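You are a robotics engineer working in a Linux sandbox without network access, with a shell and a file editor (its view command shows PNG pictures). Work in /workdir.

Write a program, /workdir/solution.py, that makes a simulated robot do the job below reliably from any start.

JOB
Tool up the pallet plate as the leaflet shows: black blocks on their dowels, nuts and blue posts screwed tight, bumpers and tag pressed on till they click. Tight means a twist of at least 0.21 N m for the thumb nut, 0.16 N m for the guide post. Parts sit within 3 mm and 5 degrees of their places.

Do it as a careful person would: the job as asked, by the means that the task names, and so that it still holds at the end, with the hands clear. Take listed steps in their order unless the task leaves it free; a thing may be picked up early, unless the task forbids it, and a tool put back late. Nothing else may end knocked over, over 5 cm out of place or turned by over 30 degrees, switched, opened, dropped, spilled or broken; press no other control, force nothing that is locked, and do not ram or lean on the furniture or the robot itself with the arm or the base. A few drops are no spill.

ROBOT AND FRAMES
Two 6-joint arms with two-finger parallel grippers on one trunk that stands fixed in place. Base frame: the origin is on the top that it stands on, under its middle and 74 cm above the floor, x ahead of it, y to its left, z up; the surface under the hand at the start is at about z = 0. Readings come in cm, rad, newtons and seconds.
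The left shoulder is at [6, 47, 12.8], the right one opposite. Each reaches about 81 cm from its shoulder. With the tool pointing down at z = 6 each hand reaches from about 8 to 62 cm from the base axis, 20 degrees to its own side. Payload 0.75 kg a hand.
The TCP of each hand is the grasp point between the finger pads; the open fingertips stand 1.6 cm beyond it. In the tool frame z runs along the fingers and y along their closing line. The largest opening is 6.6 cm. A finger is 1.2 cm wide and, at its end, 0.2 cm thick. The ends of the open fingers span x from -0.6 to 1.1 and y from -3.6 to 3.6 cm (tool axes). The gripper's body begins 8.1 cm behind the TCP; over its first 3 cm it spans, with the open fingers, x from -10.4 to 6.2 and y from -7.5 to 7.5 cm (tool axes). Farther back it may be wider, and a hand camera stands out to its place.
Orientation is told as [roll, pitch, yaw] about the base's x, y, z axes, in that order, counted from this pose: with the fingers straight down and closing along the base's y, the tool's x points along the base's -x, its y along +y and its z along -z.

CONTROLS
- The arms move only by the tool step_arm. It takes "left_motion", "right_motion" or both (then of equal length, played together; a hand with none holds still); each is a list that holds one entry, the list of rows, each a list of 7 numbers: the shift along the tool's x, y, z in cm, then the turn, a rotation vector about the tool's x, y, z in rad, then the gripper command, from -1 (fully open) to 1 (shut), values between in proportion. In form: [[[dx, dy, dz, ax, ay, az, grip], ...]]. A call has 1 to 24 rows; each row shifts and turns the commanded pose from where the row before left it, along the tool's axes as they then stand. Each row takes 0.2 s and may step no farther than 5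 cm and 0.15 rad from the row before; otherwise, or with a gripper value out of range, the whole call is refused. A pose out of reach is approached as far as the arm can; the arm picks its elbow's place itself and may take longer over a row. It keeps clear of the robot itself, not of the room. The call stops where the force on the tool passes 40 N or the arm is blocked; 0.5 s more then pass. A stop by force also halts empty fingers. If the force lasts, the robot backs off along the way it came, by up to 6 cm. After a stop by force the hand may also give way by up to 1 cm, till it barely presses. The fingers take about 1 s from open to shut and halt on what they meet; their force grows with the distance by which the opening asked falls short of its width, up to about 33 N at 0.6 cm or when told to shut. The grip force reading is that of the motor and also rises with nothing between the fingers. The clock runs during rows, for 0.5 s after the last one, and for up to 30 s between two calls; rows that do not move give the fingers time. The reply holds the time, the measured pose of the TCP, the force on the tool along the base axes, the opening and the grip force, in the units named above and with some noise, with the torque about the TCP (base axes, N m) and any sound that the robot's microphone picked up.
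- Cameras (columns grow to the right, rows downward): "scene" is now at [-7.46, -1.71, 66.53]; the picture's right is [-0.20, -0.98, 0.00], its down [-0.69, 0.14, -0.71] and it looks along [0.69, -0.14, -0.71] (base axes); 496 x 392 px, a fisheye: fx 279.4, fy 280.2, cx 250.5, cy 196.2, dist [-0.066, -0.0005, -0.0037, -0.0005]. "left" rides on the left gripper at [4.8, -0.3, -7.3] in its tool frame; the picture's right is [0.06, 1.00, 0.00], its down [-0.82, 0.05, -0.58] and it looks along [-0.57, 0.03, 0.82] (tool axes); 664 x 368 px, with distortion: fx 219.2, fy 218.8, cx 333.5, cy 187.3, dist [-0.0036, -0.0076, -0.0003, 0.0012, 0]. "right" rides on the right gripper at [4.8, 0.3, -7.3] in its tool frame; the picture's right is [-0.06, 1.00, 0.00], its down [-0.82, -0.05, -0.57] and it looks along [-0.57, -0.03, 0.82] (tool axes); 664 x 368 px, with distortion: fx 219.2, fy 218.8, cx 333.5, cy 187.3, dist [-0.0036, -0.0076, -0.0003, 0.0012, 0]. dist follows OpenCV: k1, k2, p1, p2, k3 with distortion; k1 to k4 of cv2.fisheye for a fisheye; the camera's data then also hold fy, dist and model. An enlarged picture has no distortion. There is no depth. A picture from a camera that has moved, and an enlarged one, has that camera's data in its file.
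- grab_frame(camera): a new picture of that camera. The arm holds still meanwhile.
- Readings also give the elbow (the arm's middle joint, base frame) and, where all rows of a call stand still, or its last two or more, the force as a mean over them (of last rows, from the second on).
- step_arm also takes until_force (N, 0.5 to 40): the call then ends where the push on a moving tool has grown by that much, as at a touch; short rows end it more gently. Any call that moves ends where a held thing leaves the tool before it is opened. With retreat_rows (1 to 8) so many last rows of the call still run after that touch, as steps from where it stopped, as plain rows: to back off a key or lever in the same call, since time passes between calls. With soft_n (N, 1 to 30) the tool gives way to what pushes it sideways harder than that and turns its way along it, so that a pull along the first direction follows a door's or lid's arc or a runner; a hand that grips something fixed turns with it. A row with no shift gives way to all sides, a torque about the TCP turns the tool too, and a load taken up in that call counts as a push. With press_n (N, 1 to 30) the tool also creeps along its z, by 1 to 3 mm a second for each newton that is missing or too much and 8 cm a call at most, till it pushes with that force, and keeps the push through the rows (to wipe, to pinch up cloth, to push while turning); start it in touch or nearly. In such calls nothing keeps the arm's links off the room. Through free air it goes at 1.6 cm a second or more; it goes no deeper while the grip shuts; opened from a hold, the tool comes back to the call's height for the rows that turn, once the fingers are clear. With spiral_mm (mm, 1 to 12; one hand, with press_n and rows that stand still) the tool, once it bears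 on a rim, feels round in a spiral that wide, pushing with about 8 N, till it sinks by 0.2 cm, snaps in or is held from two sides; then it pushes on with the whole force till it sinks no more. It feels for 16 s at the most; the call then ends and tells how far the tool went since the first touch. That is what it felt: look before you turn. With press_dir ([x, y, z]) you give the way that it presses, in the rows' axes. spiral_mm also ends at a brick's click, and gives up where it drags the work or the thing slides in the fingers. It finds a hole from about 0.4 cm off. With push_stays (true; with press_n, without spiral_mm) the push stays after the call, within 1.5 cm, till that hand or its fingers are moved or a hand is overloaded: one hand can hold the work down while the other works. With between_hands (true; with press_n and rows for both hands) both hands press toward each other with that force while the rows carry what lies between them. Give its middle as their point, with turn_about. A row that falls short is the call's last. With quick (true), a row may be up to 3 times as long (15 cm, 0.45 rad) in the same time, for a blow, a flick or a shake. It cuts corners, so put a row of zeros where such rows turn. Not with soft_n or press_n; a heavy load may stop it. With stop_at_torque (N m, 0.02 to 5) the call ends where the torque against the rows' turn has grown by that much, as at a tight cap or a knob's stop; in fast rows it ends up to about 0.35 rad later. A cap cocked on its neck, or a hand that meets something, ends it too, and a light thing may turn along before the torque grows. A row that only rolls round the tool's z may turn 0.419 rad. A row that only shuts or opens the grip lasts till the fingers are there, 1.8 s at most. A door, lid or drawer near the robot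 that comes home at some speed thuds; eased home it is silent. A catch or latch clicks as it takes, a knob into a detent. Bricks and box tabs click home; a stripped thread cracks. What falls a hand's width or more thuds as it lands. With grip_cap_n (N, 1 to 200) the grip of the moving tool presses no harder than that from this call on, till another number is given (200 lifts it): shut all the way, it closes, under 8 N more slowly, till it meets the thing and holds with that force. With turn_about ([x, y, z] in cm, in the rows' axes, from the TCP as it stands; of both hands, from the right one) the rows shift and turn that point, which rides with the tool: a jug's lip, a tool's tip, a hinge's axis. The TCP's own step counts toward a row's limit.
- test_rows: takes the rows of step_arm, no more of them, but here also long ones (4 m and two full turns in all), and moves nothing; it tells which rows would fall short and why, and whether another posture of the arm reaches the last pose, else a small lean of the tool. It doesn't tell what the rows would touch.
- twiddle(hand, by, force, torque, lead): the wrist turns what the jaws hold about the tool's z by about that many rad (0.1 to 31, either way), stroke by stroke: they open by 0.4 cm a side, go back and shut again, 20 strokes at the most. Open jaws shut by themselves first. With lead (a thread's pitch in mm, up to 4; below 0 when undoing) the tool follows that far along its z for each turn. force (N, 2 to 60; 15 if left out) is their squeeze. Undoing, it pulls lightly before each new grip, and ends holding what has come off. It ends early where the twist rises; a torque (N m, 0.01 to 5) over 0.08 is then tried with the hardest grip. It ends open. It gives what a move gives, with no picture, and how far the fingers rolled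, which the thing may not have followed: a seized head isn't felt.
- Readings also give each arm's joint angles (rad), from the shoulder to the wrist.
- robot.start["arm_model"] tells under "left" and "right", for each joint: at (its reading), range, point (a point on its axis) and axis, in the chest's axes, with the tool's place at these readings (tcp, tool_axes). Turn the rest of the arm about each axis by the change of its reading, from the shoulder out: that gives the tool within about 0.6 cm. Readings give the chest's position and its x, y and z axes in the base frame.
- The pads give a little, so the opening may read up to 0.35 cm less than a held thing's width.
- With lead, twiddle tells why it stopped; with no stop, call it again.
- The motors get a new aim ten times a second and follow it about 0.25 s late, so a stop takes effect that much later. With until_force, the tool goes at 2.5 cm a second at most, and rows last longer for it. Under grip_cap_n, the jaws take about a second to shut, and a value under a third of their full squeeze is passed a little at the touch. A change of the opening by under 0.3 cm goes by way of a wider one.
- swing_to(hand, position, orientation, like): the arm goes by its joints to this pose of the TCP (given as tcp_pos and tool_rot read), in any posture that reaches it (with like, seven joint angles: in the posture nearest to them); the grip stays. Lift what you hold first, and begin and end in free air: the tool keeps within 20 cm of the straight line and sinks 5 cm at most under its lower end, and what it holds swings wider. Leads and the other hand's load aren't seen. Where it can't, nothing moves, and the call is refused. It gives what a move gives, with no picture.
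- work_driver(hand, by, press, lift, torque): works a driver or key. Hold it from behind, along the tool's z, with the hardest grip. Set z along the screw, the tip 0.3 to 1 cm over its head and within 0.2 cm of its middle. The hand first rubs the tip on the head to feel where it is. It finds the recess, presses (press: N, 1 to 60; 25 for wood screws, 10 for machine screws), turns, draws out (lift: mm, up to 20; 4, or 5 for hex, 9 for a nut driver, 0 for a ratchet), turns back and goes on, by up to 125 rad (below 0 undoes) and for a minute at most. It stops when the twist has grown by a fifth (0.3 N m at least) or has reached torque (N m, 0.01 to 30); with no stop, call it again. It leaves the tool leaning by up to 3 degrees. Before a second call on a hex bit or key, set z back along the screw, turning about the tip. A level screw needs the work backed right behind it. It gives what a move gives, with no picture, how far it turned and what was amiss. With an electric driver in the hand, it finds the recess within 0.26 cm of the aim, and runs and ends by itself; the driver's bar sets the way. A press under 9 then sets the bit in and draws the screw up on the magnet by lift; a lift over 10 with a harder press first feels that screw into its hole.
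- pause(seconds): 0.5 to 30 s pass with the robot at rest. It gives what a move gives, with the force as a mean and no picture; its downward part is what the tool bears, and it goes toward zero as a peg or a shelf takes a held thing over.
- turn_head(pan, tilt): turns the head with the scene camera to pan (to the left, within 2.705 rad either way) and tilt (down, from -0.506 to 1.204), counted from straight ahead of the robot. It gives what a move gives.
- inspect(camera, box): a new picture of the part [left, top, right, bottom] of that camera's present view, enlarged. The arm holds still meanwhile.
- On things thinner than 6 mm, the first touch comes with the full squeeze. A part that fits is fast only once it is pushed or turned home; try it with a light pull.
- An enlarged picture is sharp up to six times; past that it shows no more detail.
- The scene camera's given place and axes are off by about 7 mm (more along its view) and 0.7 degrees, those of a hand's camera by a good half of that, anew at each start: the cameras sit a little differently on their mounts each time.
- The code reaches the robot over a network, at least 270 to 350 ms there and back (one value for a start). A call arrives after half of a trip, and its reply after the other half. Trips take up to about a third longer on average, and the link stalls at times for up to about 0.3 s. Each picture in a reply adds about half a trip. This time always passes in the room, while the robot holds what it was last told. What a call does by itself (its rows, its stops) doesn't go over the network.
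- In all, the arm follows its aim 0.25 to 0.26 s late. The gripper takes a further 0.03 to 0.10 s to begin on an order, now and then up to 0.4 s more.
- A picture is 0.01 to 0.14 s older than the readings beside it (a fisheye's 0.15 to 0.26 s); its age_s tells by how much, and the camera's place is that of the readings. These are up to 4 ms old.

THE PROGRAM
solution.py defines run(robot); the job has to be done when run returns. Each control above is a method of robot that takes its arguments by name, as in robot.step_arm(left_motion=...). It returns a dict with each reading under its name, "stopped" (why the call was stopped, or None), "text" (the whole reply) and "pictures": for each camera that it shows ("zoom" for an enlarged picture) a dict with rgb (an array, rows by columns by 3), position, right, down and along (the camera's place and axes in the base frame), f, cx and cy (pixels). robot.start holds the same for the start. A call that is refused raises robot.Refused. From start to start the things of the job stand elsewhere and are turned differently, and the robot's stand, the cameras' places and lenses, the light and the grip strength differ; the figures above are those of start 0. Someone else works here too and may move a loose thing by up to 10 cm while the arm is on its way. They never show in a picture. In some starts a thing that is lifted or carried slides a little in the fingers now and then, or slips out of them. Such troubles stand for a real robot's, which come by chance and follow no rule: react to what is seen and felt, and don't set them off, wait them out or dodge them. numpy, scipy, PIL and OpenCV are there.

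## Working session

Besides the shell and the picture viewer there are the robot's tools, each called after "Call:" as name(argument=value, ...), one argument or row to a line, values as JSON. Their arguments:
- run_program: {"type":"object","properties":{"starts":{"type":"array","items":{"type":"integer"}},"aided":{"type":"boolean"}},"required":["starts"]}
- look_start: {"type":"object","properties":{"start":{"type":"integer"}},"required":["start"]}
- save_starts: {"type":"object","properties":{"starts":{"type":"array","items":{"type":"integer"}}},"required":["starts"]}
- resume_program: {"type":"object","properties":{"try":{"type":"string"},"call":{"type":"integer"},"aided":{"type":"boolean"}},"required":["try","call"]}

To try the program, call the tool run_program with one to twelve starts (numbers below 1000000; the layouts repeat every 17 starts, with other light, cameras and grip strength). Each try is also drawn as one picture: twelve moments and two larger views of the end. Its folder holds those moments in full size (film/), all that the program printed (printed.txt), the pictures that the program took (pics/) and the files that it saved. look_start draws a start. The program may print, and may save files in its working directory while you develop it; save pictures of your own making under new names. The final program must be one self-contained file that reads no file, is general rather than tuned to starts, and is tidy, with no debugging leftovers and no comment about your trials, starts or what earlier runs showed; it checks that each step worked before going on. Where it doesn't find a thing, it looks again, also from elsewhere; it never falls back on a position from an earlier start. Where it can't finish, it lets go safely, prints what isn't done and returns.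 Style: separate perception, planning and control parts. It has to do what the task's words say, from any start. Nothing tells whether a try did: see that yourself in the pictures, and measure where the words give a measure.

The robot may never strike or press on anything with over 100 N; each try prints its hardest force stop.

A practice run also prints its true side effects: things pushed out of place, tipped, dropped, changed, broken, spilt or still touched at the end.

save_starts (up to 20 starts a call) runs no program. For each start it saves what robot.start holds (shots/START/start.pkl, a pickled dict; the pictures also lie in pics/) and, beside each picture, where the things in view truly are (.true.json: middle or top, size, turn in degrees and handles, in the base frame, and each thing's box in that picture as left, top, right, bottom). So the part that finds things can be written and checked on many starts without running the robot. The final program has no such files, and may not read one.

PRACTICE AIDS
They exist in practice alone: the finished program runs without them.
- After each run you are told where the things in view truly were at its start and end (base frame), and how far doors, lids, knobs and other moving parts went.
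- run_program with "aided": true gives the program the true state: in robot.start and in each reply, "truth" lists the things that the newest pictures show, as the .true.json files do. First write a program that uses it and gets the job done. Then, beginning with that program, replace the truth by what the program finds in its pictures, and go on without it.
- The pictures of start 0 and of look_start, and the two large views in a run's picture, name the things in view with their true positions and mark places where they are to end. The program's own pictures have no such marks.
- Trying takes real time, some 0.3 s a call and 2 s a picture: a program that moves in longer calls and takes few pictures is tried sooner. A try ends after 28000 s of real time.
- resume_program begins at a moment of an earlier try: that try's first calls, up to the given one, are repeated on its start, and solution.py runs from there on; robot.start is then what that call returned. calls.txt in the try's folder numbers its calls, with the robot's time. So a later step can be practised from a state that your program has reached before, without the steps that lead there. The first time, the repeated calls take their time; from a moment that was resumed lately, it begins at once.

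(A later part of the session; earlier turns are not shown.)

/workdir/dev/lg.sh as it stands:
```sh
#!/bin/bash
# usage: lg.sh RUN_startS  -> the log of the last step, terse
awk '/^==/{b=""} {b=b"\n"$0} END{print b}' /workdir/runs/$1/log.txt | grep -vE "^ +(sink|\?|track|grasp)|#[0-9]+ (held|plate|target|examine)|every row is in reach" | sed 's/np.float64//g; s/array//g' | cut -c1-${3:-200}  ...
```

```bash
cd /workdir; cat dev/src/70_arm.py; cat dev/src/25_world.py
```

```text
# ======================================================================================
# Control: one arm
# ======================================================================================

def read_tool(reply, hand):
    turn = Rotation.from_euler("xyz", reply[hand + "_tool_rot"]).as_rotvec()
    return pose_of(reply[hand + "_tcp_pos"], turn) @ TOOL_DOWN


def zoom_box(pixels, size, least):
    """The part of a picture that holds these pixels and is at least so wide."""
    low, high = pixels.min(axis=0), pixels.max(axis=0)
    half = np.minimum(np.maximum((high - low) / 2, least / 2 * size / size[0]), size / 2)
    middle = np.clip((low + high) / 2, half, size - half)
    return [int(round(value)) for value in (*(middle - half), *(middle + half))]


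class Arm:
    """Moves a tool to true poses. A joint sags and sticks short of its aim, so each aim is set
    beyond the goal by the joint's friction band and against its sag. What error is left is
    trimmed out from the readings. The `add_` methods gather rows, and `run` plays them."""

    BAND = np.array([4.5, 10.0, 8.0, 1.5, 1.5, 5.0]) * 1e-3
    SAG = np.array([0.017, 0.009])

    def __init__(self, robot, hand):
        self.robot, self.hand = robot, hand
        start = robot.start
        chest = pose_of(start["chest position"])
        chest[:3, :3] = Rotation.from_matrix(np.transpose(start["chest axes"])).as_matrix()
        self.chain = Chain(start["arm_model"][hand], chest)
        self.side = np.sign(self.chain.shoulder[1])
        self.lens = View(start["pictures"][hand])
        self.calibration = Calibration(self.chain, inverse(read_tool(start, hand)) @ self.lens.read)
        self.grip = -1.0
        self.rows = []
        self.clicked = False
        self.reply = self.joints = None
        self.aim = self.goal = self.heading = self.trim = None
        self.note(start)
        self.lose_aim()

    @property
    def tool(self):
        return self.calibration.tool(self.joints)

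    @property
    def wanted(self):
        return self.calibration.tool(self.goal)

    @property
    def opening(self):
        return self.reply[self.hand + "_width"]

    @property
    def push(self):
        """The force with which the tool bears down, with the joints' friction."""
        return self.reply[self.hand + "_contact_force"][2]

    @property
    def twist(self):
        """The torque with which the wrist turns clockwise, seen from above, with its own friction."""
        return self.reply[self.hand + "_ft_torque"][2]

    @property
    def roll(self):
        """The wrist's turn about the tool's z from the middle of its range."""
        return self.goal[5] * self.chain.handedness[5]

    def note(self, reply):
        self.reply = reply
        for sound in re.findall(r"snap|click|pop", " ".join(re.findall(r"heard:.*", reply["text"]))):
            self.clicked = sound != "pop"
        told = np.array(reply[self.hand + "_joint angles"])[Chain.JOINTS]
        solved = self.chain.solve(read_tool(reply, self.hand), told)
        self.joints = told if solved is None else solved
        return reply

    def command(self, goal):
        sag = np.r_[0, self.SAG * self.chain.leverage(goal), 0, 0, 0]
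        return self.chain.forward(goal - sag + self.BAND * self.heading + self.trim)

    def lose_aim(self):
        """A call that is stopped leaves an aim that holds the tool about where it is."""
        self.goal, self.heading, self.trim = self.joints, np.zeros(6), np.zeros(6)
        self.aim = self.command(self.joints)

    def swing(self, goal):
        """Goes through free air by the joints, which also tells the aim anew."""
        self.heading, self.trim = np.clip((goal - self.joints) / 0.01, -1, 1), np.zeros(6)
        aim = self.command(goal)
        turn = Rotation.from_matrix((aim @ TOOL_DOWN)[:3, :3]).as_euler("xyz")
        try:
            self.note(self.robot.swing_to(hand=self.hand, position=aim[:3, 3].tolist(), orientation=turn.tolist(),
                                          like=np.insert(goal, 2, 0).tolist()))
        except self.robot.Refused:
            self.add_aim(aim)
            self.run()
        self.aim, self.goal = aim, goal
        self.expect_free_air()

    def expect_free_air(self):
        if self.reply["stopped"] or "out of reach" in self.reply["text"]:
            self.lose_aim()
        if self.reply["stopped"]:
            raise Setback("the arm was " + self.reply["stopped"])

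    def joints_for(self, pose):
        joints = self.calibration.joints(pose, self.goal)
        if joints is None:
            raise Setback("a pose is out of reach")
        return joints

    def could_pass(self, way_in, postures, opening):
        """Whether the robot, which keeps clear of itself, would let the arm pass through these
        postures, when it comes by way of those others."""
        way = way_in + postures
        aims = [self.aim, *map(self.command, [*np.linspace(self.goal, way[0], 8)[1:-1], *way])]
        rows = [[*twist_of(inverse(first) @ second).tolist(), grip_for(opening)] for first, second in zip(aims, aims[1:])]
        text = self.robot.test_rows(**{self.hand + "_motion": [rows]})["text"]
        short = re.findall(r"\d+", " ".join(re.findall(r"fall short: row ([\d, ]+)", text)))
        return all(int(row) <= len(rows) - len(postures) for row in short)

    def add_step(self, step):
        self.rows.append([*map(float, step), self.grip])
        self.aim = self.aim @ from_twist(step)

    def add_aim(self, aim):
        start = self.aim
        step = twist_of(inverse(start) @ aim)
        pieces = int(max(np.linalg.norm(step[:3]) / 4.9, np.linalg.norm(step[3:]) / 0.148)) + 1
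        for k in range(1, pieces + 1):
            self.add_step(twist_of(inverse(self.aim) @ start @ from_twist(step * k / pieces)))

    def add_path(self, path, lead_on=True):
        """One row for each of these true poses. With `lead_on` the aims make up for the friction."""
        goals = [self.goal]
        for pose in path:
            goals.append(self.calibration.joints(pose, goals[-1]))
            if goals[-1] is None:
                raise Setback("a pose is out of reach")
        for goal in goals[1:]:
            self.heading = np.clip(self.heading + (goal - self.goal) / 1.5e-3, -1, 1) * lead_on
            self.goal = goal
            self.add_aim(self.command(goal))

    def add_ease(self):
        """Takes the push off whatever the tool bears on."""
        self.goal, self.heading, self.trim = self.joints, np.zeros(6), np.zeros(6)
        self.add_aim(self.command(self.goal))

    def add_rest(self, rows):
        for _ in range(rows):
            self.add_step(np.zeros(6))

    def add_roll(self, angle, pace=0.41):
        rows = int(abs(angle) / pace) + 1
        for _ in range(rows):
            self.add_step(np.r_[0, 0, 0, 0, 0, angle / rows])
        self.goal = self.goal + np.r_[0, 0, 0, 0, 0, angle] * self.chain.handedness

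    def add_opening(self, opening):
        self.grip = grip_for(opening)
        self.add_rest(1)

    def run(self, **options):
        """Plays the gathered rows, in as many calls as it takes, till one is stopped."""
        rows, self.rows = self.rows, []
        for first in range(0, len(rows), 24):
            reply = self.note(self.robot.step_arm(**{self.hand + "_motion": [rows[first:first + 24]]}, **options))
            if reply["stopped"] or "press_n" in options:
                self.lose_aim()
                break
        return self.reply

    def follow(self, path, **options):
        self.add_path(path)
        return self.run(**options)

    def go(self, *poses, pace=1.5):
        """Moves through free air, straight from pose to pose."""
        self.follow(paced([self.wanted, *poses], pace))
        self.expect_free_air()

    def settle(self):
        self.add_rest(1)
        self.run()

    def set_opening(self, opening):
        self.add_opening(opening)
        return self.run()

    def wrist_turn(self, point, shift):
        """The turn of the wrist's joints, which hardly stick, that shifts a point of the tool sideways."""
        rates = self.chain.jacobian(self.joints)
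        sweep = (rates[:3] + cross(rates[3:].T, self.tool[:3, :3] @ point).T)[:2, 3:5]
        return np.r_[0, 0, 0, np.linalg.solve(sweep.T @ sweep + 4 * np.eye(2), sweep.T @ shift), 0]

    def poise(self, goal, slant=0.0):
        """Comes to a pose from above, so that every joint is ready to go on down."""
        self.swing(self.joints_for(shifted(goal, 1.3 * (UP + slant))))
        self.go(goal, pace=0.8)

    def sink(self, goal, point, steered, slant=0.0):
        """Goes down to a pose in steps, till it is there or is held up. While a point of the tool is
        more than `steered` above its goal, the wrist keeps it on its line. Returns the track of
        that point, counted from that line and from the goal's height."""
        def astray():
            offset = apply(self.tool, point) - apply(goal, point)
            return offset - offset[2] * slant

        track, asked = [astray()], [0.0]
        while track[-1][2] > 0.06:
            if track[-1][2] > steered:
                self.trim -= self.wrist_turn(point, np.clip(track[-1][:2], -0.3, 0.3))
            step = np.clip(track[-1][2], 0.15, 0.25 if track[-1][2] > steered else 0.35)
            self.follow([shifted(self.wanted, -step * (UP + slant))])
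            self.expect_free_air()
            track.append(astray())
            asked.append(asked[-1] + step)
            lags = np.array(asked) + np.array(track)[:, 2]
            lag = lags[-1] - lags[-4:].min()
            if (lag > 0.3 and self.push > 4) or (lag > 0.15 and self.push > 9) or lags[-1] - lags.min() > 1.2:
                break
        print('      sink', *[(t * 10).round(1) for t in track[-5:]], 'F', self.push, 't', self.reply['t'])  # dbg
        return np.array(track)

    def press(self, force):
        """Pushes straight down with so many newtons, then eases off."""
        self.add_rest(3)
        self.run(press_n=force, press_dir=(-self.aim[2, :3]).tolist())
        self.swing(self.joints)

    def look(self, box=None, points=None, least=100):
        """An enlarged picture of this part of the hand camera's view, or of these points."""
        if box is None:
            self.lens.pose = self.tool @ self.calibration.mount
            box = zoom_box(self.lens.project(points), self.lens.size, least)
        view = View(self.robot.inspect(camera=self.hand, box=box)["pictures"]["zoom"])
        view.pose = self.tool @ self.calibration.mount
        for piece in Fingers(self.opening).pieces():
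            outline = np.clip(view.project(apply(self.tool, piece)), -4000, 4000)
            cv2.fillConvexPoly(view.blind, cv2.convexHull(np.round(outline).astype(np.int32)), 1)
        view.blind = cv2.dilate(view.blind, np.ones((5, 5), np.uint8))
        return view


@dataclass(frozen=True)
class Handling:
    """How a kind of part is held and fastened."""
    holds: tuple            # heights of the TCP above the part's foot, the best first
    aside: float            # of the part's axis along the tool's x, where the pads have their middle
    period: float           # the turn after which the part fits again; 0 if it is round
    entry: float            # height above its seat at which it meets its peg or hole
    rest: float = 0.0       # height above its seat down to which it slides freely
    fastening: str = "set"  # or "click" or "screw"
    tight: float = 0.0      # the twist that the job asks for, in N m

    @property
    def engaged(self):
        """The height above its seat below which it is surely on its peg or in its hole."""
        return min(self.rest + 0.45, (self.rest + self.entry) / 2)


HANDLING = {
    "tag": Handling((1.87,), 0.3, 0, 0.69, 0.25, "click"),
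    "bumper": Handling((2.05,), 0.3, 0, 1.18, 0.55, "click"),
    "long bar": Handling((2.1, 2.9), 0.2, 2 * np.pi, 3.46),
    "short bar": Handling((2.1, 2.9), 0.2, 2 * np.pi, 3.46),
    "nut": Handling((1.95,), 0.05, 0, 1.26, 0.75, "screw", 0.21),
    "pin": Handling((3.3,), 0.3, 0, 1.57),
    "low block": Handling((2.4, 3.0), 0.2, np.pi, 1.02),
    "tall block": Handling((7.2, 8.6), 0.0, np.pi, 1.02),
    "post": Handling((8.6, 12.0), 0.05, 0, 1.35, 0.55, "screw", 0.16),
}
THREAD_PITCH = 0.125

# A stance is given by quarter turns as for Tipped. These are the ones into which a part may fall.
UPRIGHT, LYING, ON_WIDE_FACE, UPSIDE_DOWN = (0, 0), (0, 1), (1, 1), (0, 2)
FALLS = {"tag": [LYING, UPSIDE_DOWN], "bumper": [LYING, UPSIDE_DOWN], "nut": [LYING, UPSIDE_DOWN], "pin": [LYING],
         "low block": [LYING, ON_WIDE_FACE], "tall block": [LYING, ON_WIDE_FACE], "post": [LYING, UPSIDE_DOWN]}

STEEL, BLOCKS, BARS = ("nut", "pin"), ("low block", "tall block"), ("long bar", "short bar")
SLABS, WALLS = ("plate", "post holder"), ("trunk", "fence", "back wall")

# The leaflet's steps in their order: each part's seat in the plate's frame.
STEPS = (
    [("tag", upright(*TAG_PEG))]
    + [("bumper", upright(*corner)) for corner in CORNERS]
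    + [("long bar", upright(*LONG_STUD)), ("short bar", upright(*SHORT_STUD, yaw=np.pi))]
    + [("nut", upright(*LONG_STUD, 2.2)), ("nut", upright(*SHORT_STUD, 2.2))]
    + [("pin", upright(-5.55, LONG_STUD[1], 0.63)), ("pin", upright(4.4, SHORT_STUD[1], 0.63))]
    + [("low block", upright(*place, yaw=np.pi / 2)) for place in LOW_BLOCKS]
    + [("tall block", upright(*TALL_BLOCK))]
    + [("post", upright(*place)) for place in POST_STUDS])


@cache
def form_of(kind, stance):
    """The shape and the handling of a thing in a stance."""
    if stance == UPRIGHT:
        return SHAPES[kind], HANDLING.get(kind)
    shape = Tipped(SHAPES[kind], *stance)
    period = 0 if stance == UPSIDE_DOWN else np.pi if kind == "low block" else 2 * np.pi
    return shape, Handling((max(1.87, 0.75 * shape.height),), 0.3, period, 0)


@dataclass(eq=False)
class Thing:
    kind: str
    pose: np.ndarray = None
    stance: tuple = UPRIGHT
    doubtful: bool = False  # it may have fallen, and has not been examined since
    touched: bool = False
    mounted: bool = False
    failed_grips: list = field(default_factory=list)
    barred_grips: list = field(default_factory=list)

    @property
    def shape(self):
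        return form_of(self.kind, self.stance)[0]

    @property
    def handling(self):
        return form_of(self.kind, self.stance)[1]

    @property
    def place(self):
        return self.pose[:3, 3]

    @property
    def has_fallen(self):
        return self.stance != UPRIGHT or tilt_of(self.pose) > 0.04

    @property
    def was_real(self):
        return self.touched or not self.doubtful

    def apart(self, other):
        return np.linalg.norm(self.place[:2] - other.place[:2])

    def righted(self, grip):
        """The stance that a fallen part gets when the side toward which a grip leans is turned up,
        and the frame of that stance in the present one."""
        spins, tips = self.stance
        stance = (spins, tips - 1) if tips > 1 else UPRIGHT
        turn = min(turns(self.handling.period), key=lambda turn: grip[:2, 2] @ (np.cos(turn), np.sin(turn)))
        return stance, upright(0, 0, 0, turn) @ self.shape.inner @ inverse(form_of(self.kind, stance)[0].inner)


def fallen_forms(kind):
    """A part of this kind in each stance that it may have after a fall."""
    return [Thing(kind, stance=stance, doubtful=True) for stance in [UPRIGHT] + FALLS.get(kind, [])]


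def placed(things):
    return [(thing.shape, thing.pose) for thing in things]


class World:
    """What is known of the bench: the plate's pose, the parts, and the things to stay clear of."""

    def __init__(self):
        self.plate = None
        self.parts = []
        self.fixtures = []
        self.lost = []

    def furnish(self, plate, shoulders):
        self.plate = plate
        self.fixtures = [Thing(kind, plate @ upright(*place, -PLATE_TOP)) for kind, place in FURNITURE.items()]
        self.fixtures += [Thing("arm foot", upright(*shoulder[:2])) for shoulder in shoulders]
        self.fixtures.append(Thing("trunk", np.eye(4)))

    def fixture(self, kind):
        return next(thing for thing in self.fixtures if thing.kind == kind)

    def on_bench(self, points):
        local = apply(inverse(self.plate), points)[..., :2]
        return np.all((local > BENCH[0] + 1.5) & (local < BENCH[1] - 1.5), axis=-1)

    def level(self, place):
        """The height of what a part would stand on there."""
        bars = [part for part in self.parts if part.mounted and part.kind in BARS]
        for thing in [*bars, *map(self.fixture, SLABS)]:
            slab = thing.shape.solids[0]
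            if slab.distance(apply(inverse(thing.pose), [(*place[:2], thing.place[2] + 0.4)]))[0] < 0:
                return slab.profile[-1, 1] + PLATE_TOP * thing.mounted
        return 0.0

    def loose(self, kind):
        return [part for part in self.parts if part.kind == kind and not part.mounted]

    def shortfall(self, kind):
        return sum(wanted == kind for wanted, _ in STEPS) - sum(part.kind == kind for part in self.parts)

    def undone(self):
        return STEPS[sum(part.mounted for part in self.parts):]

    def next_seat(self, kind):
        return next(self.plate @ place for wanted, place in self.undone() + STEPS if wanted == kind)

    def is_on_thread(self, part):
        """Whether a part has been put on the stud onto which it is to be screwed."""
        offset = part.place - self.next_seat(part.kind)[:3, 3]
        return (part.handling.fastening == "screw" and np.linalg.norm(offset[:2]) < 0.8
                and offset[2] < part.handling.engaged)

    def missing(self):
        return [kind for kind in HANDLING if self.shortfall(kind) > 0]

    def forms(self, kind):
        """What a part of this kind may look like: it stands upright, unless one is missing that a hand has touched."""
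        if self.shortfall(kind) > 0 and any(part.kind == kind and part.touched for part in self.lost):
            return fallen_forms(kind)
        return [Thing(kind)]

    def credible(self, part):
        """Whether a part may be where it seems to be. One that may have fallen is not where a close
        look has found none, nor in a fixture; a steel one does not lie far from where it was lost."""
        if not part.doubtful:
            return self.on_bench(part.place)
        lost = [other for other in self.lost if other.kind == part.kind]
        fixtures = placed(thing for thing in self.fixtures if thing.kind not in SLABS)
        return (self.on_bench(part.place) and not overlaps(part.shape, part.pose, fixtures)
                and not any(other.doubtful and part.apart(other) < 1.5 for other in lost)
                and (part.kind not in STEEL or part.stance != LYING or any(part.apart(other) < 14 for other in lost)))

    def note(self, found):
        """Takes in the parts found in one picture. A part that is new though none of its kind is
        missing has been moved there from nearby, or else is doubtful."""
        found, unmatched = list(found), [part for part in self.parts if not part.mounted]
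        pairs = [(new, old) for new in found for old in unmatched if new.kind == old.kind]
        for new, old in sorted(pairs, key=lambda pair: pair[0].apart(pair[1])):
            if new in found and old in unmatched and new.apart(old) < (2.5 if self.shortfall(new.kind) > 0 else 12):
                if not (new.has_fallen or old.has_fallen):
                    old.pose = new.pose
                found.remove(new)
                unmatched.remove(old)
        for new in found:
            self.parts.append(replace(new, doubtful=new.doubtful or self.shortfall(new.kind) <= 0))

    def lose(self, part):
        """Strikes a part off, and keeps in mind where it was last."""
        self.parts.remove(part)
        self.lost.append(part)

    def last_seen(self):
        """Where the missing parts were lost, the latest first."""
        return [part.place for part in self.lost[::-1] if part.was_real and part.kind in self.missing()]

    def widen_search(self):
        """Forgets where close looks have found nothing, and allows that any lost part may have fallen."""
        self.lost = [replace(part, doubtful=False, touched=True) for part in self.lost if part.was_real]

    def others(self, part=None, within=25):
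        """Shapes and poses of the parts that may hide some of this one."""
        return placed(other for other in self.parts if other is not part and (part is None or other.apart(part) < within))

    def assembly(self):
        """The plate with all that is mounted on it, in the plate's frame."""
        return Group([(PLATE, np.eye(4))]
                     + [(part.shape, inverse(self.plate) @ part.pose) for part in self.parts if part.mounted])

    def targets(self, shape, seat):
        """The pegs, or else the holes, that a part meets at its seat: as one shape, and its pose."""
        def met(pieces, pose):
            tops = [(*piece.at, piece.profile[-1, 1]) for piece in pieces]
            spots = apply(inverse(seat) @ pose, tops)
            return [piece for piece, spot in zip(pieces, spots)
                    if spot[2] > 0.3 and shape.distance(np.array([[*spot[:2], 0.7]]))[0] < 0]

        for part in self.parts:
            if part.mounted and part.shape.marks and not met(PLATE.solids, self.plate):
                if holes := met(part.shape.marks, part.pose):
                    return Shape([], holes), part.pose
        return Shape(met(PLATE.solids, self.plate)), self.plate

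    def spots(self, step, near):
        """A grid of places on the bench in front of the robot, those near a place first."""
        grid = np.moveaxis(np.mgrid[step // 2:64:step, -64:65:step, 0:1], 0, -1).reshape(-1, 3).astype(float)
        grid = grid[self.on_bench(grid)]
        return grid[np.argsort(np.linalg.norm(grid[:, :2] - near[:2], axis=1))]


def cloud_of(things):
    return np.vstack([apply(thing.pose, thing.shape.cloud) for thing in things])
```

View /workdir/view/a.png

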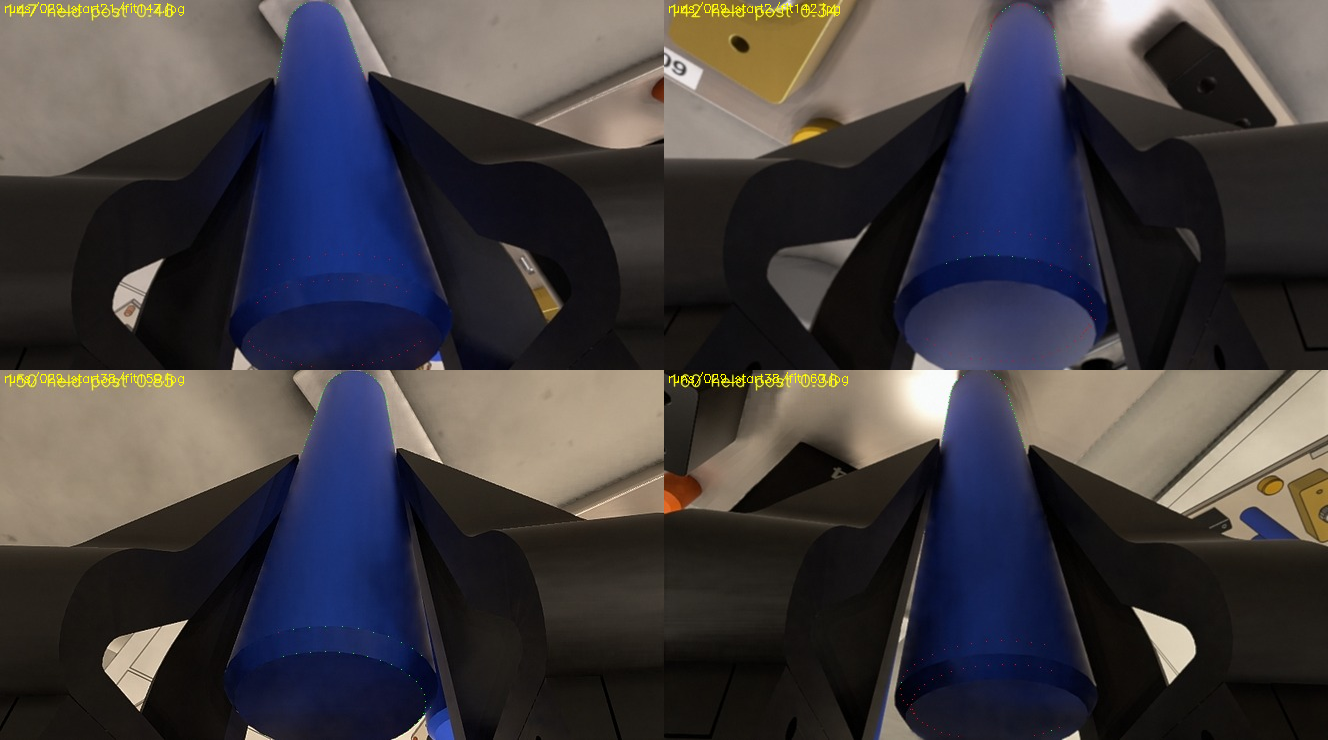

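```bash
cd /workdir; cat dev/t21.py; echo ------; cat dev/t20.py; echo -----; cat dev/harness.py; echo ----; cat dev/t10.py; cat dev/replay.py
```

```text
import sys; sys.path.insert(0,'dev')
from t10 import *
import lib,collections
lib.show=lambda *a,**k:None
seen=collections.Counter()
for run in ('029_start2','029_start38','029_start21'):
    w,d,hands=setup(run,0); V=[v for v in views(run) if v['name'].startswith('held')]
    for v in V:
        kind=v['name'][5:]
        if kind not in ('post','tall block','low block','pin','long bar'): continue
        seen[kind,run]+=1
        if seen[kind,run] not in ((1,2,4,5) if kind=='post' else (2,)): continue
        view=unpack(v); h=hands[0 if kind in('pin','long bar') else 1]; tool=view.pose@inverse(h.arm.calibration.mount); out=[]
        for dz in (0,0.6,1.2,1.8,2.5,4)[:{'post':6,'tall block':5}.get(kind,3)]:
            fit=find_held(view,SHAPES[kind],raised(v['fit'],dz),tool); out.append('%.2f/%+.1f'%(fit.score,fit.pose[2,3]-v['fit'][2,3]))
        print(run,kind,round((inverse(tool)@v['fit'])[2,3],1),*out,flush=True)
------
import re,glob,numpy as np,collections
S=collections.defaultdict(list)
for f in sorted(glob.glob('runs/02[123679]_*/log.txt')):
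    for l in open(f):
        m=re.match(r' +#(\d+) held (.*?) score ([\d.]+) n (\d+)',l)
        if m: S[m[2]].append((float(m[3]),f.split('/')[1].replace('_start','/')+'#'+m[1]))
for k,v in S.items():
    v.sort(); print(k,len(v),np.percentile([a for a,_ in v],[5,25,50]).round(2),' '.join('%.2f:%s'%x for x in v[:9]))
-----
# dev-only helpers appended for experiments
import pickle, time as _time
np.set_printoptions(precision=3, suppress=True, linewidth=200)
import builtins,traceback
def print(*a,**k):
    with open('log.txt','a') as f: builtins.print(*a,file=f,**k)
def brief(t):
    for a,b in (('; the commanded pose is now the measured one','; RESET'),(' tool went since the first touch',' went'),('it sank and bears again, or is held from two sides','SANK'),(' (left hand)',''),(' (right hand)','')): t=t.replace(a,b)
    return t
class Rec:
    """Logs every call."""
    def __init__(s, robot, verbose=True):
        s._r=robot; s.start=robot.start; s.Refused=robot.Refused; s.n=0; s.verbose=verbose; s.truth={}; s.f=open('calls.pkl','wb')
        s._dump(('start',{},robot.start))
    def _dump(s,x):
        name,kw,r=x
        r=dict(r); r['pictures']={k:{a:(b if a!='rgb' else cv2.imencode('.png',b)[1]) for a,b in p.items()} for k,p in r.get('pictures',{}).items()}
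        pickle.dump((name,kw,r),s.f); s.f.flush()
    def __getattr__(s,name):
        def call(**kw):
            try: r=getattr(s._r,name)(**kw)
            except s.Refused as e: s._dump((name,kw,{'refused':str(e)})); print('   REFUSED',name,e); raise
            s.t=r.get('t',getattr(s,'t',0)); s.n+=1; s._dump((name,kw,r)); s.last=r
            known=('t:','left_','right_','chest','head','left joints','right joints','taken')
            extra=[l for l in r['text'].split('\n') if not l.startswith(known+('stops so far',)) and 'an f, cx' not in l]
            if s.verbose and (extra or r['stopped']): print('   [%d %s t=%s]'%(s.n,name,r.get('t')),r['stopped'] if not extra else '',brief(' | '.join(extra)))
            return r
        return call
_n=[0]
def show(name,view,fit,shape,guess,at=None,others=()):
    _n[0]+=1
    at=guess if at is None else at
    d=twist_of(pose_of(-at[:3,3])@fit.pose@inverse(guess)@pose_of(at[:3,3]))
    print('  #%d %s score %.2f n %d moved'%(_n[0],name,fit.score,fit.count),(d[:3]*10).round(1),np.degrees(d[3:]).round(1))
    img=np.ascontiguousarray(view.rgb[:,:,::-1]); e=Edges(view,shape,fit.pose,others,2)
    if len(e.points):
        for (x,y),s in zip(np.round(e.pixels).astype(int),e.match(fit.pose,0.8)[2]): img[y,x]=(0,255,0) if s>0.3 else (0,0,255)
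    cv2.putText(img,'%d %s %.2f'%(_n[0],name,fit.score),(4,16),0,0.55,(0,255,255),1,cv2.LINE_AA)
    cv2.imwrite('fit%03d.jpg'%_n[0],img,[1,92])
    with open('views.pkl','ab') as f: pickle.dump(dict(name=name,rgb=cv2.imencode('.png',view.rgb)[1],f=view.focal,centre=view.centre,pose=view.pose,blind=cv2.imencode('.png',view.blind)[1],fit=fit.pose,guess=guess,score=fit.score),f)
KINDS={'long nest bar':'long bar','short nest bar':'short bar','locating pin':'pin','low stop block':'low block','tall rest block':'tall block','thumb nut':'nut','guide post':'post','corner bumper':'bumper','data tag':'tag'}
def truth_list(r):
    t=r.get('truth') or []
    return t['things'] if isinstance(t,dict) else t
def keep(name,view):
    _n[0]+=1
    with open('views.pkl','ab') as f: pickle.dump(dict(name=name,rgb=cv2.imencode('.png',view.rgb)[1],f=view.focal,centre=view.centre,pose=view.pose,blind=cv2.imencode('.png',view.blind)[1],truth=truth_list(_robot[0].last),plate=_robot[1].world.plate),f)
_robot=[]
def dump(job):
    w=job.world
    with open('world.pkl','ab') as f: pickle.dump(dict(t=job.robot.t,n=job.robot.n,plate=w.plate,parts=[(p.kind,p.pose,p.mounted,p.stance) for p in w.parts],fixtures=[(p.kind,p.pose) for p in w.fixtures],cal=[h.arm.calibration.values for h in job.hands],joints=[h.arm.joints for h in job.hands]),f)
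def run(robot):
    robot=Rec(robot); _robot.append(robot); c0=_time.process_time()
    try:
        job=Job(robot); _robot.append(job); job.work(); job.finish(); undone=job.world.undone(); print('UNDONE',[k for k,_ in undone],'t',robot.t,'cpu',round(_time.process_time()-c0))
    except Exception: print(traceback.format_exc())
----
import sys; sys.path.insert(0,'dev')
from t6 import *
from lib import *
class R:
    def __init__(s,run): s.start=Replay(run).start
def setup(run,k):
    w,d=world(run,k); r=R(run)
    hands=[Hand(Arm(r,n),w) for n in ('left','right')]
    for h,v,j in zip(hands,d['cal'],d['joints']): h.arm.calibration.values=v; h.arm.joints=h.arm.goal=j
    return w,d,hands
if __name__=='__main__':
    w,d,hands=setup('023_start38',5)
    b=w.loose('bumper')[0]; h=hands[1]; p=h.planner(b); print(b.place, np.linalg.norm(b.place[:2]-p.chain.shoulder[:2]), h.arm.calibration.values)
    out=p.outward(b.place); bearing=np.arctan2(out[1],out[0]); print('bearing',bearing)
    for yaw in (-15,0,15,30,165,180,195):
        for lean in (0.3,0.45,0.6,0.75,0.9):
            l=lean*(1 if abs(yaw)<90 else -1)
            g=grip_of(b.handling,2.05,np.radians(yaw)+bearing-yaw_of(b.pose),l); t=b.pose@g; op=opening_for(b.shape,g)
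            print(yaw,l,'foot',round(p.foot_gap(t,op),2),'room',round(p.room(t,op,6),2),round(p.room(t,op,0),2),'post',p.posture(t), p.posture(raised(t,3.5)) is not None)
    for wv,g in p.any_grips(b.pose)[:12]:
        t=b.pose@g; print(round(wv,2), round(np.degrees(wrap(np.arctan2(-g[0,1],g[1,1])+yaw_of(b.pose)-bearing))), round(np.arccos(-g[2,2]),2))
"""replay(run, hook): reruns that run's own solution.py on its logged replies; hook(name,view,fit,shape,guess,others) for each show()."""
import os,sys,pickle,io,contextlib,tempfile
from util import *
class Done(BaseException): pass
class Refused(Exception): pass
class Replay:
    Refused=Refused
    def __init__(s,run):
        s.f=open(f'/workdir/runs/{run}/calls.pkl','rb'); s.start=s._next()[2]
    def _next(s):
        try: c=pickle.load(s.f)
        except Exception: raise Done()
        r=c[2]
        if 'pictures' in r: r['pictures']={k:pic(r,k) for k in r['pictures']}
        return c
    def __getattr__(s,name):
        def call(**kw):
            c=s._next(); assert c[0]==name,(c[0],name)
            if 'refused' in c[2]: raise Refused(c[2]['refused'])
            return c[2]
        return call
def replay(run,hook=None,src=None,quiet=True):
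    ns={'__name__':'sol'}; import types; m=types.ModuleType('sol'); sys.modules['sol']=m; ns=m.__dict__
    exec(compile(open(src or f'/workdir/runs/{run}/solution.py').read(),'sol','exec'),ns)
    if hook: ns['show']=hook
    cwd=os.getcwd(); os.chdir(tempfile.mkdtemp())
    try:
        with contextlib.redirect_stdout(io.StringIO() if quiet else sys.stdout): ns['run'](Replay(run))
    except Done: pass
    except Exception as e: print('ended',repr(e))
    finally: os.chdir(cwd)
    return ns
def pack(name,view,pose,guess,extra=None):
    return dict(name=name,rgb=cv2.imencode('.png',view.rgb)[1],f=view.focal,centre=view.centre,pose=view.pose,blind=cv2.imencode('.png',view.blind)[1],fit=pose,guess=guess,extra=extra)
def unpack(d):
    import lib
    P=d['pose']; v=lib.View(dict(rgb=cv2.imdecode(d['rgb'],1),f=d['f'],cx=d['centre'][0],cy=d['centre'][1],right=P[:3,0],down=P[:3,1],along=P[:3,2],position=P[:3,3]))
    v.blind=cv2.imdecode(d['blind'],0); return v
def views(run):
    out=[]
    with open(f'/workdir/runs/{run}/views.pkl','rb') as f:
        while True:
            try: out.append(pickle.load(f))
            except Exception: return out
if __name__=='__main__':
    for run in sys.argv[1:]:
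        f=open(f'/workdir/runs/{run}/views.pkl','wb')
        replay(run,lambda name,view,fit,shape,guess,at=None,others=():pickle.dump(pack(name,view,fit.pose,guess),f)); f.close()
```

```bash
cd /workdir; cat dev/src/30_edges.py; ls runs | tail -25; df -h /workdir | tail -1
```

```text
# ======================================================================================
# Perception: pictures, and shapes fitted to their edges
# ======================================================================================

class View:
    """An undistorted picture. `read` is its camera's pose as told, `pose` as believed."""

    def __init__(self, picture):
        self.rgb = picture["rgb"]
        self.focal = picture["f"]
        self.centre = np.array([picture["cx"], picture["cy"]], float)
        self.read = np.eye(4)
        axes = np.c_[picture["right"], picture["down"], picture["along"]]
        self.read[:3, :3] = Rotation.from_matrix(axes).as_matrix()
        self.read[:3, 3] = picture["position"]
        self.pose = self.read.copy()
        self.size = np.array(self.rgb.shape[1::-1])
        self.blind = np.zeros(self.rgb.shape[:2], np.uint8)
        self._slopes = self._streaks = None

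    @property
    def eye(self):
        return self.pose[:3, 3]

    @property
    def slopes(self):
        """The colours' slopes along columns and rows, with the dark tones stretched."""
        if self._slopes is None:
            image = cv2.GaussianBlur(np.sqrt(self.rgb.astype(np.float32) + 12) * 22, (0, 0), 0.6)
            self._slopes = [cv2.Scharr(image, -1, *order, scale=1 / 32) for order in ((1, 0), (0, 1))]
        return self._slopes

    @property
    def streaks(self):
        """For eight directions of its normal, how clearly an edge passes near each pixel."""
        if self._streaks is None:
            by_column, by_row = self.slopes
            xx, xy, yy = (np.mean(a * b, axis=2) for a, b in
                          ((by_column, by_column), (by_column, by_row), (by_row, by_row)))
            across = [np.sqrt(np.maximum(c * c * xx + 2 * c * s * xy + s * s * yy, 0))
                      for c, s in ((np.cos(a), np.sin(a)) for a in np.arange(8, dtype=np.float32) * np.pi / 8)]
            self._streaks = np.empty((8, *xx.shape), np.float32)
            for k in range(8):
                clean = np.maximum(across[k] - 1.2 * across[(k + 4) % 8], 0) ** 2
                self._streaks[k] = cv2.GaussianBlur(clean / (clean + 3.5 ** 2), (0, 0), 0.8)
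            self._streaks -= 0.7 * cv2.blur(self._streaks.mean(axis=0), (15, 15))
            self._streaks[:, self.blind > 0] = 0
        return self._streaks

    def project(self, points):
        local = apply(inverse(self.pose), points)
        return self.focal * local[..., :2] / np.maximum(local[..., 2:], 0.1) + self.centre

    def rays(self, pixels):
        flat = (np.asarray(pixels, float) - self.centre) / self.focal
        return np.concatenate([flat, np.ones_like(flat[..., :1])], axis=-1) @ self.pose[:3, :3].T

    def on_level(self, pixels, height):
        rays = self.rays(pixels)
        return self.eye + rays * (height - self.eye[2]) / np.minimum(rays[..., 2:], -1e-3)

    def sees(self, pixels, border=3):
        inside = np.all((pixels >= border) & (pixels < self.size - 1 - border), axis=-1)
        column, row = np.moveaxis(np.clip(np.round(pixels), 0, self.size - 1).astype(int), -1, 0)
        return inside & (self.blind[row, column] == 0)


def sample(image, pixels):
    """The image's values at a two-dimensional array of places."""
    return cv2.remap(image, pixels.astype(np.float32), None, cv2.INTER_LINEAR, borderMode=cv2.BORDER_REPLICATE)


class Edges:
    """A shape's visible outline in a view, with the picture's edges that lie near each point of it."""

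    SPACING = 2.5
    FAINT = 2.5

    def __init__(self, view, shape, pose, others, reach):
        self.view = view
        points, tangents, owners = shape.outline(apply(inverse(pose), view.eye), view.focal, self.SPACING)
        world = apply(pose, points)
        pixels = view.project(world)
        seen = view.sees(pixels)
        seen[seen] = ~hidden(view.eye, world[seen], others)
        self.points, self.owners, self.pixels = points[seen], owners[seen], pixels[seen]
        along = unit(view.project(apply(pose, self.points + 0.01 * tangents[seen])) - self.pixels)
        self.normals = np.c_[-along[:, 1], along[:, 0]]
        steps = np.arange(-reach - 1, reach + 2.0)
        self.offsets = np.zeros((len(self.points), len(steps) - 2))
        self.strengths = np.zeros_like(self.offsets)
        if len(self.points):
            self._search(steps, along)

    def _search(self, steps, along):
        places = self.pixels[:, None] + steps[:, None] * self.normals[:, None]
        by_column, by_row = (sample(slope, places) for slope in self.view.slopes)
        across, aside = (np.linalg.norm(by_column * way[:, None, :1] + by_row * way[:, None, 1:], axis=2) / 3 ** 0.5
                         for way in (self.normals, along))
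        before, here, after = across[:, :-2], across[:, 1:-1], across[:, 2:]
        peak = (here > before) & (here >= after) & self.view.sees(places[:, 1:-1], 0)
        self.offsets = steps[1:-1] + 0.5 * (before - after) / np.minimum(before - 2 * here + after, -1e-6)
        clean = np.maximum(here - 1.2 * aside[:, 1:-1], 0)
        self.strengths = peak * clean ** 2 / (clean ** 2 + self.FAINT ** 2)

    def match(self, pose, blur):
        """For each point, with the shape at this pose: how far the edge lies off it, and how surely."""
        moved = np.sum((self.view.project(apply(pose, self.points)) - self.pixels) * self.normals, axis=1)
        gaps = np.clip(self.offsets - moved[:, None], -99, 99)
        weights = self.strengths * np.exp(-0.5 * (gaps / blur) ** 2)
        total = weights.sum(axis=1)
        return np.sum(weights * gaps, axis=1) / np.maximum(total, 1e-9), total / (total + 0.3), weights.max(axis=1)

    def rates(self, pose, pivot):
        """How the points move along their normals with a twist of the shape about the pivot."""
        world = apply(pose, self.points)
        local = apply(inverse(self.view.pose), world)
        depth = np.maximum(local[:, 2:], 0.1)
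        push = np.hstack([self.normals, -np.sum(self.normals * local[:, :2] / depth, axis=1, keepdims=True)])
        push = push * self.view.focal / depth @ self.view.pose[:3, :3].T @ pivot[:3, :3]
        return np.hstack([push, cross(apply(inverse(pivot), world), push)])


@dataclass
class Fit:
    pose: np.ndarray
    score: float
    count: int
    information: np.ndarray
    edges: list = field(repr=False)


def fit_shape(views, shape, pose, spread, pivot=None, others=(), reach=6):
    """Moves a shape from `pose` onto the edges of the views. `spread` tells how far it is expected
    to move along and about the pivot's axes, `reach` how many pixels off it may be."""
    pivot = pose if pivot is None else pivot
    local = inverse(pivot) @ pose
    prior = np.diag(1 / np.square(spread))
    twist = np.zeros(6)
    information = np.zeros((6, 6))
    while True:
        edges = [Edges(view, shape, pose, others, int(reach) + 1) for view in views]
        all_rates = [edge.rates(pose, pivot @ from_twist(twist)) for edge in edges]
        for blur in np.geomspace(max(reach / 2, 0.9), max(reach / 5, 0.7), 6):
            information, pull = np.zeros((6, 6)), np.zeros(6)
            for edge, rates in zip(edges, all_rates):
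                gaps, sureness, _ = edge.match(pose, blur)
                weighted = rates.T * sureness / (2 * blur) ** 2
                information += weighted @ rates
                pull += weighted @ gaps
            step = np.linalg.solve(information + prior, pull - prior @ twist)
            twist = twist_of(from_twist(twist) @ from_twist(step))
            pose = pivot @ from_twist(twist) @ local
        if reach <= 2:
            break
        reach = max(reach / 2, 2)
    agreement = np.concatenate([edge.match(pose, 0.8)[2] for edge in edges])
    return Fit(pose, agreement.mean() if len(agreement) else 0.0, len(agreement), information, edges)


def slide(view, pixels, normals, reach):
    """How well an outline lies on the view's edges for each shift of up to `reach` pixels."""
    total = np.zeros((2 * reach + 1, 2 * reach + 1), np.float32)
    directions = np.round(np.arctan2(normals[:, 1], normals[:, 0]) * 8 / np.pi).astype(int) % 8
    width, height = view.size.tolist()
    streaks, span = view.streaks, len(total)
    for (column, row), direction in zip((np.round(pixels).astype(int) - reach).tolist(), directions.tolist()):
        left, top = max(column, 0), max(row, 0)
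        right, bottom = min(column + span, width), min(row + span, height)
        if left < right and top < bottom:
            total[top - row:bottom - row, left - column:right - column] += streaks[direction, top:bottom, left:right]
    return total / max(len(pixels), 1)


def summits(scores, count, apart=7):
    """The highest local maxima of a map made by `slide`: their shifts and scores."""
    rows, columns = np.nonzero(scores == cv2.dilate(scores, np.ones((apart, apart))))
    best = np.argsort(-scores[rows, columns])[:count]
    return np.c_[columns, rows][best] - len(scores) // 2, scores[rows, columns][best]


def trace(view, shape, pose):
    """A shape's outline in a view, inside the picture or not: pixels, normals and owners."""
    points, tangents, owners = shape.outline(apply(inverse(pose), view.eye), view.focal, 3)
    pixels = view.project(apply(pose, points))
    along = unit(view.project(apply(pose, points + 0.01 * tangents)) - pixels)
    return pixels, np.c_[-along[:, 1], along[:, 0]], owners


def match_pattern(view, shape, pose, spread, pivot, reach):
    """Poses, best first, at which a shape's many small pieces all lie on something like them."""
    pixels, normals, owners = trace(view, shape, pose)
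    pieces = shape.solids + shape.marks
    middles, maps = [], []
    for index in np.unique(owners):
        middle = apply(pose, pieces[index].middle)
        place = view.project(middle)
        if pieces[index].reach < 3 and np.all(np.abs(place - view.size / 2) < view.size / 2 + reach / 2):
            middles.append(middle)
            maps.append(slide(view, pixels[owners == index], normals[owners == index], reach))
    if len(maps) < 3:
        return []
    middles = np.array(middles)
    places = view.project(middles)

    def moved(twist):
        return view.project(apply(pivot @ from_twist(twist) @ inverse(pivot), middles)) - places

    def rates_at(twist):
        return np.stack([(moved(twist + step) - moved(twist)) / 1e-3 for step in 1e-3 * np.eye(6)], axis=2) * spread

    rates = rates_at(np.zeros(6))
    peaks = [summits(scores, 5) for scores in maps]
    owner = np.concatenate([np.full(len(shifts), k) for k, (shifts, _) in enumerate(peaks)])
    shifts, heights = (np.concatenate(column) for column in zip(*peaks))
    first, second = np.nonzero(owner[:, None] < owner)
    design = np.concatenate([rates[owner[first]], rates[owner[second]]], axis=1)
    gram = design @ design.transpose(0, 2, 1) + 4 * np.eye(4)
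    guesses = (design.transpose(0, 2, 1) @ np.linalg.solve(gram, np.c_[shifts[first], shifts[second]][..., None]))[..., 0]
    misses = np.linalg.norm(np.einsum("pak,gk->gpa", rates[owner], guesses) - shifts, axis=2)
    votes = np.sum(heights * np.exp(-0.5 * (misses / 4) ** 2), axis=1) - 0.02 * np.sum(guesses ** 2, axis=1)
    results = []
    for guess in guesses[np.argsort(-votes)[:25]]:
        for blur in (6, 4, 3, 2):
            gaps = shifts - moved(guess * spread)[owner]
            weights = np.maximum(heights, 0) * np.exp(-0.5 * np.sum(gaps ** 2, axis=1) / blur ** 2)
            design = rates_at(guess * spread)[owner]
            normal = np.einsum("p,pak,pal->kl", weights, design, design) + np.eye(6)
            guess = guess + np.linalg.solve(normal, np.einsum("p,pak,pa->k", weights, design, gaps) - guess)
        if all(np.abs(moved(guess * spread) - moved(other * spread)).max() > 4 for _, other in results):
            results.append((weights.sum() - 0.02 * guess @ guess, guess))
    results.sort(key=lambda result: -result[0])
    return [pivot @ from_twist(guess * spread) @ inverse(pivot) @ pose for _, guess in results[:3]]
026_start11
026_start12
026_start38
026_start8
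027_start0
027_start1
027_start11
027_start12
027_start16
027_start2
027_start38
027_start5
027_start8
027_start9
028_start38
029_start1
029_start2
029_start21
029_start25
029_start28
029_start29
029_start38
029_start4
029_start5
029_start9
/dev/vda        252G   15G   67G  18% /
```

```bash
cd /workdir; cp -r dev/src dev/src_029; python3 dev/t20.py; dev/lg.sh 029_start29 400 170 | grep -n -A42 "== tall block" | cut -c1-170
```

```text
tag 178 [0.64 0.68 0.72] 0.60:029/29#11 0.62:021/1#13 0.62:021/10#15 0.63:021/11#79 0.63:021/9#19 0.63:023/36#15 0.63:029/28#13 0.63:029/29#12 0.64:021/10#12
bumper 795 [0.49 0.54 0.58] 0.42:021/11#87 0.45:022/11#116 0.45:023/34#64 0.45:026/11#80 0.45:027/16#52 0.46:021/14#41 0.46:023/50#74 0.46:026/11#121 0.46:027/11#49
long bar 169 [0.72 0.78 0.83] 0.63:021/11#119 0.65:021/6#105 0.68:023/41#66 0.68:023/50#118 0.70:023/34#69 0.70:027/0#102 0.71:029/25#73 0.72:023/34#68 0.72:029/38#65
short bar 167 [0.68 0.76 0.8 ] 0.61:029/2#69 0.63:027/2#76 0.64:021/11#128 0.64:021/14#76 0.65:021/14#77 0.66:029/25#82 0.67:029/28#67 0.67:029/29#77 0.68:021/8#77
nut 486 [0.49 0.58 0.63] 0.40:023/41#94 0.41:023/35#106 0.42:023/35#105 0.43:021/5#146 0.44:022/11#242 0.46:021/11#148 0.46:022/11#217 0.47:021/11#143 0.47:022/11#187
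pin 256 [0.51 0.58 0.63] 0.43:027/11#132 0.47:027/1#121 0.47:029/28#108 0.49:027/1#120 0.49:027/8#148 0.49:029/38#116 0.50:021/11#158 0.50:023/50#164 0.50:027/11#153
low block 245 [0.6  0.65 0.7 ] 0.41:021/1#128 0.47:022/16#16 0.55:021/10#126 0.57:023/41#116 0.57:023/41#126 0.57:023/49#126 0.57:027/0#164 0.57:029/21#120 0.59:023/40#230
tall block 133 [0.42 0.48 0.5 ] 0.17:029/29#141 0.22:027/2#164 0.24:027/2#165 0.28:029/29#140 0.40:023/40#238 0.40:029/21#139 0.42:023/37#135 0.42:027/8#201 0.43:023/36#136
post 289 [0.45 0.54 0.78] 0.34:029/2#142 0.36:029/38#160 0.40:023/41#148 0.42:029/2#141 0.42:029/21#163 0.43:021/11#204 0.44:023/34#158 0.44:027/2#174 0.44:029/2#138
2:== tall block [ 28.604 -17.431   1.2  ] t 1153.0
3-   fetch tall block [((0, 0), ([ 5.7, -8.8,  0. ]))] 1.17 1.17
4-  #138 measure tall block score 0.67 n 270 moved [0.1 0.2 0. ] [-0.1  0.1 -0.1]
5-   plan right tall block [ 5.7 -8.8  0. ] 1.17 1.14 [0.   0.   7.2  0.   0.   3.14] barred 0
6-  #139 measure tall block score 0.64 n 316 moved [ 1.  -0.2 -1. ] [-0.2 -0.2  0. ]
7-   [696 step_arm t=1194.3]  stopped in row 1: the held thing left the tool; RESET
8-A setback: the arm was stopped in row 1 (right hand): the held thing left the tool; the commanded pose is now the measured one.
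9-   examined tall block [((0, 1), (-0.1), -15, (0.1)), ((0, 1), (-0.0), -37, (0.01)), ((0, 1), (-0.0), -46, (0.01)), ((1, 1), (1.5), -67, (0.03)), ((0, 1), (3.1), -85, (
10-   seek ['tall block'] [] 1223.1
11-   sought [] 1247.8
12-   examined tall block [((1, 1), (-1.6), 6, (0.08)), ((1, 1), (1.6), -18, (0.12)), ((0, 1), (-1.7), -20, (0.06)), ((1, 1), (1.5), -26, (0.08)), ((0, 1), (1.6), -26, (0
13-   seek ['tall block'] [] 1272.7
14-   sought ['tall block'] 1917.2
15-   examined pin [((0, 1), (-1.6), 17, (0.09)), ((0, 1), (1.6), 4, (0.08)), ((0, 1), (1.6), -2, (0.09)), ((0, 1), (-1.8), -54, (0.08)), ((0, 1), (-1.8), -64, (0.04)), (
16-   examined bumper [((0, 0), (0.0), -86, (0.01)), ((0, 0), (-3.1), -86, (0.01))] [20.8 11.2  1.2] 0.0
17-   examined nut [((0, 1), (3.1), -9, (0.0)), ((0, 1), (3.1), -10, (0.0)), ((0, 1), (3.1), -47, (0.06)), ((0, 0), (0.0), -78, (0.04)), ((0, 0), (0.0), -78, (0.04)), ((0
18-   seek ['tall block'] [] 1999.4
19-   sought [] 2017.1
20-   examined tall block [((1, 1), (-1.6), 35, (0.11)), ((1, 1), (1.6), 33, (0.12)), ((0, 1), (-1.5), 22, (0.05)), ((0, 1), (1.5), 7, (0.07)), ((1, 1), (1.6), -3, (0.08)
21-   examined pin [((0, 1), (-1.6), 20, (0.08)), ((0, 1), (-1.6), -35, (0.11)), ((0, 1), (-1.3), -47, (0.11)), ((0, 1), (-1.8), -52, (0.09)), ((0, 1), (-1.8), -59, (0.11
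22-   seek ['tall block'] [] 2072.6
23-   sought ['tall block'] 2688.8
24-   examined pin [((0, 1), (-1.5), 1, (0.15)), ((0, 1), (-1.6), -29, (0.08)), ((0, 1), (1.6), -29, (0.11)), ((0, 1), (-1.6), -33, (0.08)), ((0, 1), (-1.7), -34, (0.18))
25-   seek ['tall block'] [] 2714.8
26-   sought [] 2737.2
27-   examined tall block [((1, 1), (-1.6), 78, (0.09)), ((1, 1), (1.6), 25, (0.12)), ((1, 1), (1.6), 17, (0.05)), ((0, 1), (-1.5), 14, (0.06)), ((1, 1), (1.6), 3, (0.11)
28-   seek ['tall block'] [] 2764.7
29-   sought ['tall block'] 3411.9
30-   examined pin [((0, 1), (-1.6), 0, (0.13)), ((0, 1), (0.2), -45, (0.07)), ((0, 1), (-1.6), -51, (0.1)), ((0, 1), (0.2), -55, (0.08)), ((0, 0), (-0.0), -59, (0.1)), (
31-   examined bumper [((0, 0), (0.0), -31, (0.03)), ((0, 0), (-3.1), -31, (0.03))] [20.5 12.4  1.1] 0.0
32-   examined nut [((0, 1), (3.1), -26, (0.0)), ((0, 1), (-0.0), -55, (0.01)), ((0, 1), (3.1), -55, (0.0)), ((0, 1), (3.1), -79, (0.0)), ((0, 0), (-0.0), -80, (0.03)), (
33-A setback: it is not to be found.
34-A setback: it is not to be found.
35-A setback: it is not to be found.
36-A setback: it is not to be found.
37-A setback: it is not to be found.
38-A setback: it is not to be found.
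39-A setback: it is not to be found.
40-A setback: it is not to be found.
41-A setback: it is not to be found.
42-UNDONE ['tall block', 'post', 'post'] t 3500.1 cpu 851
```

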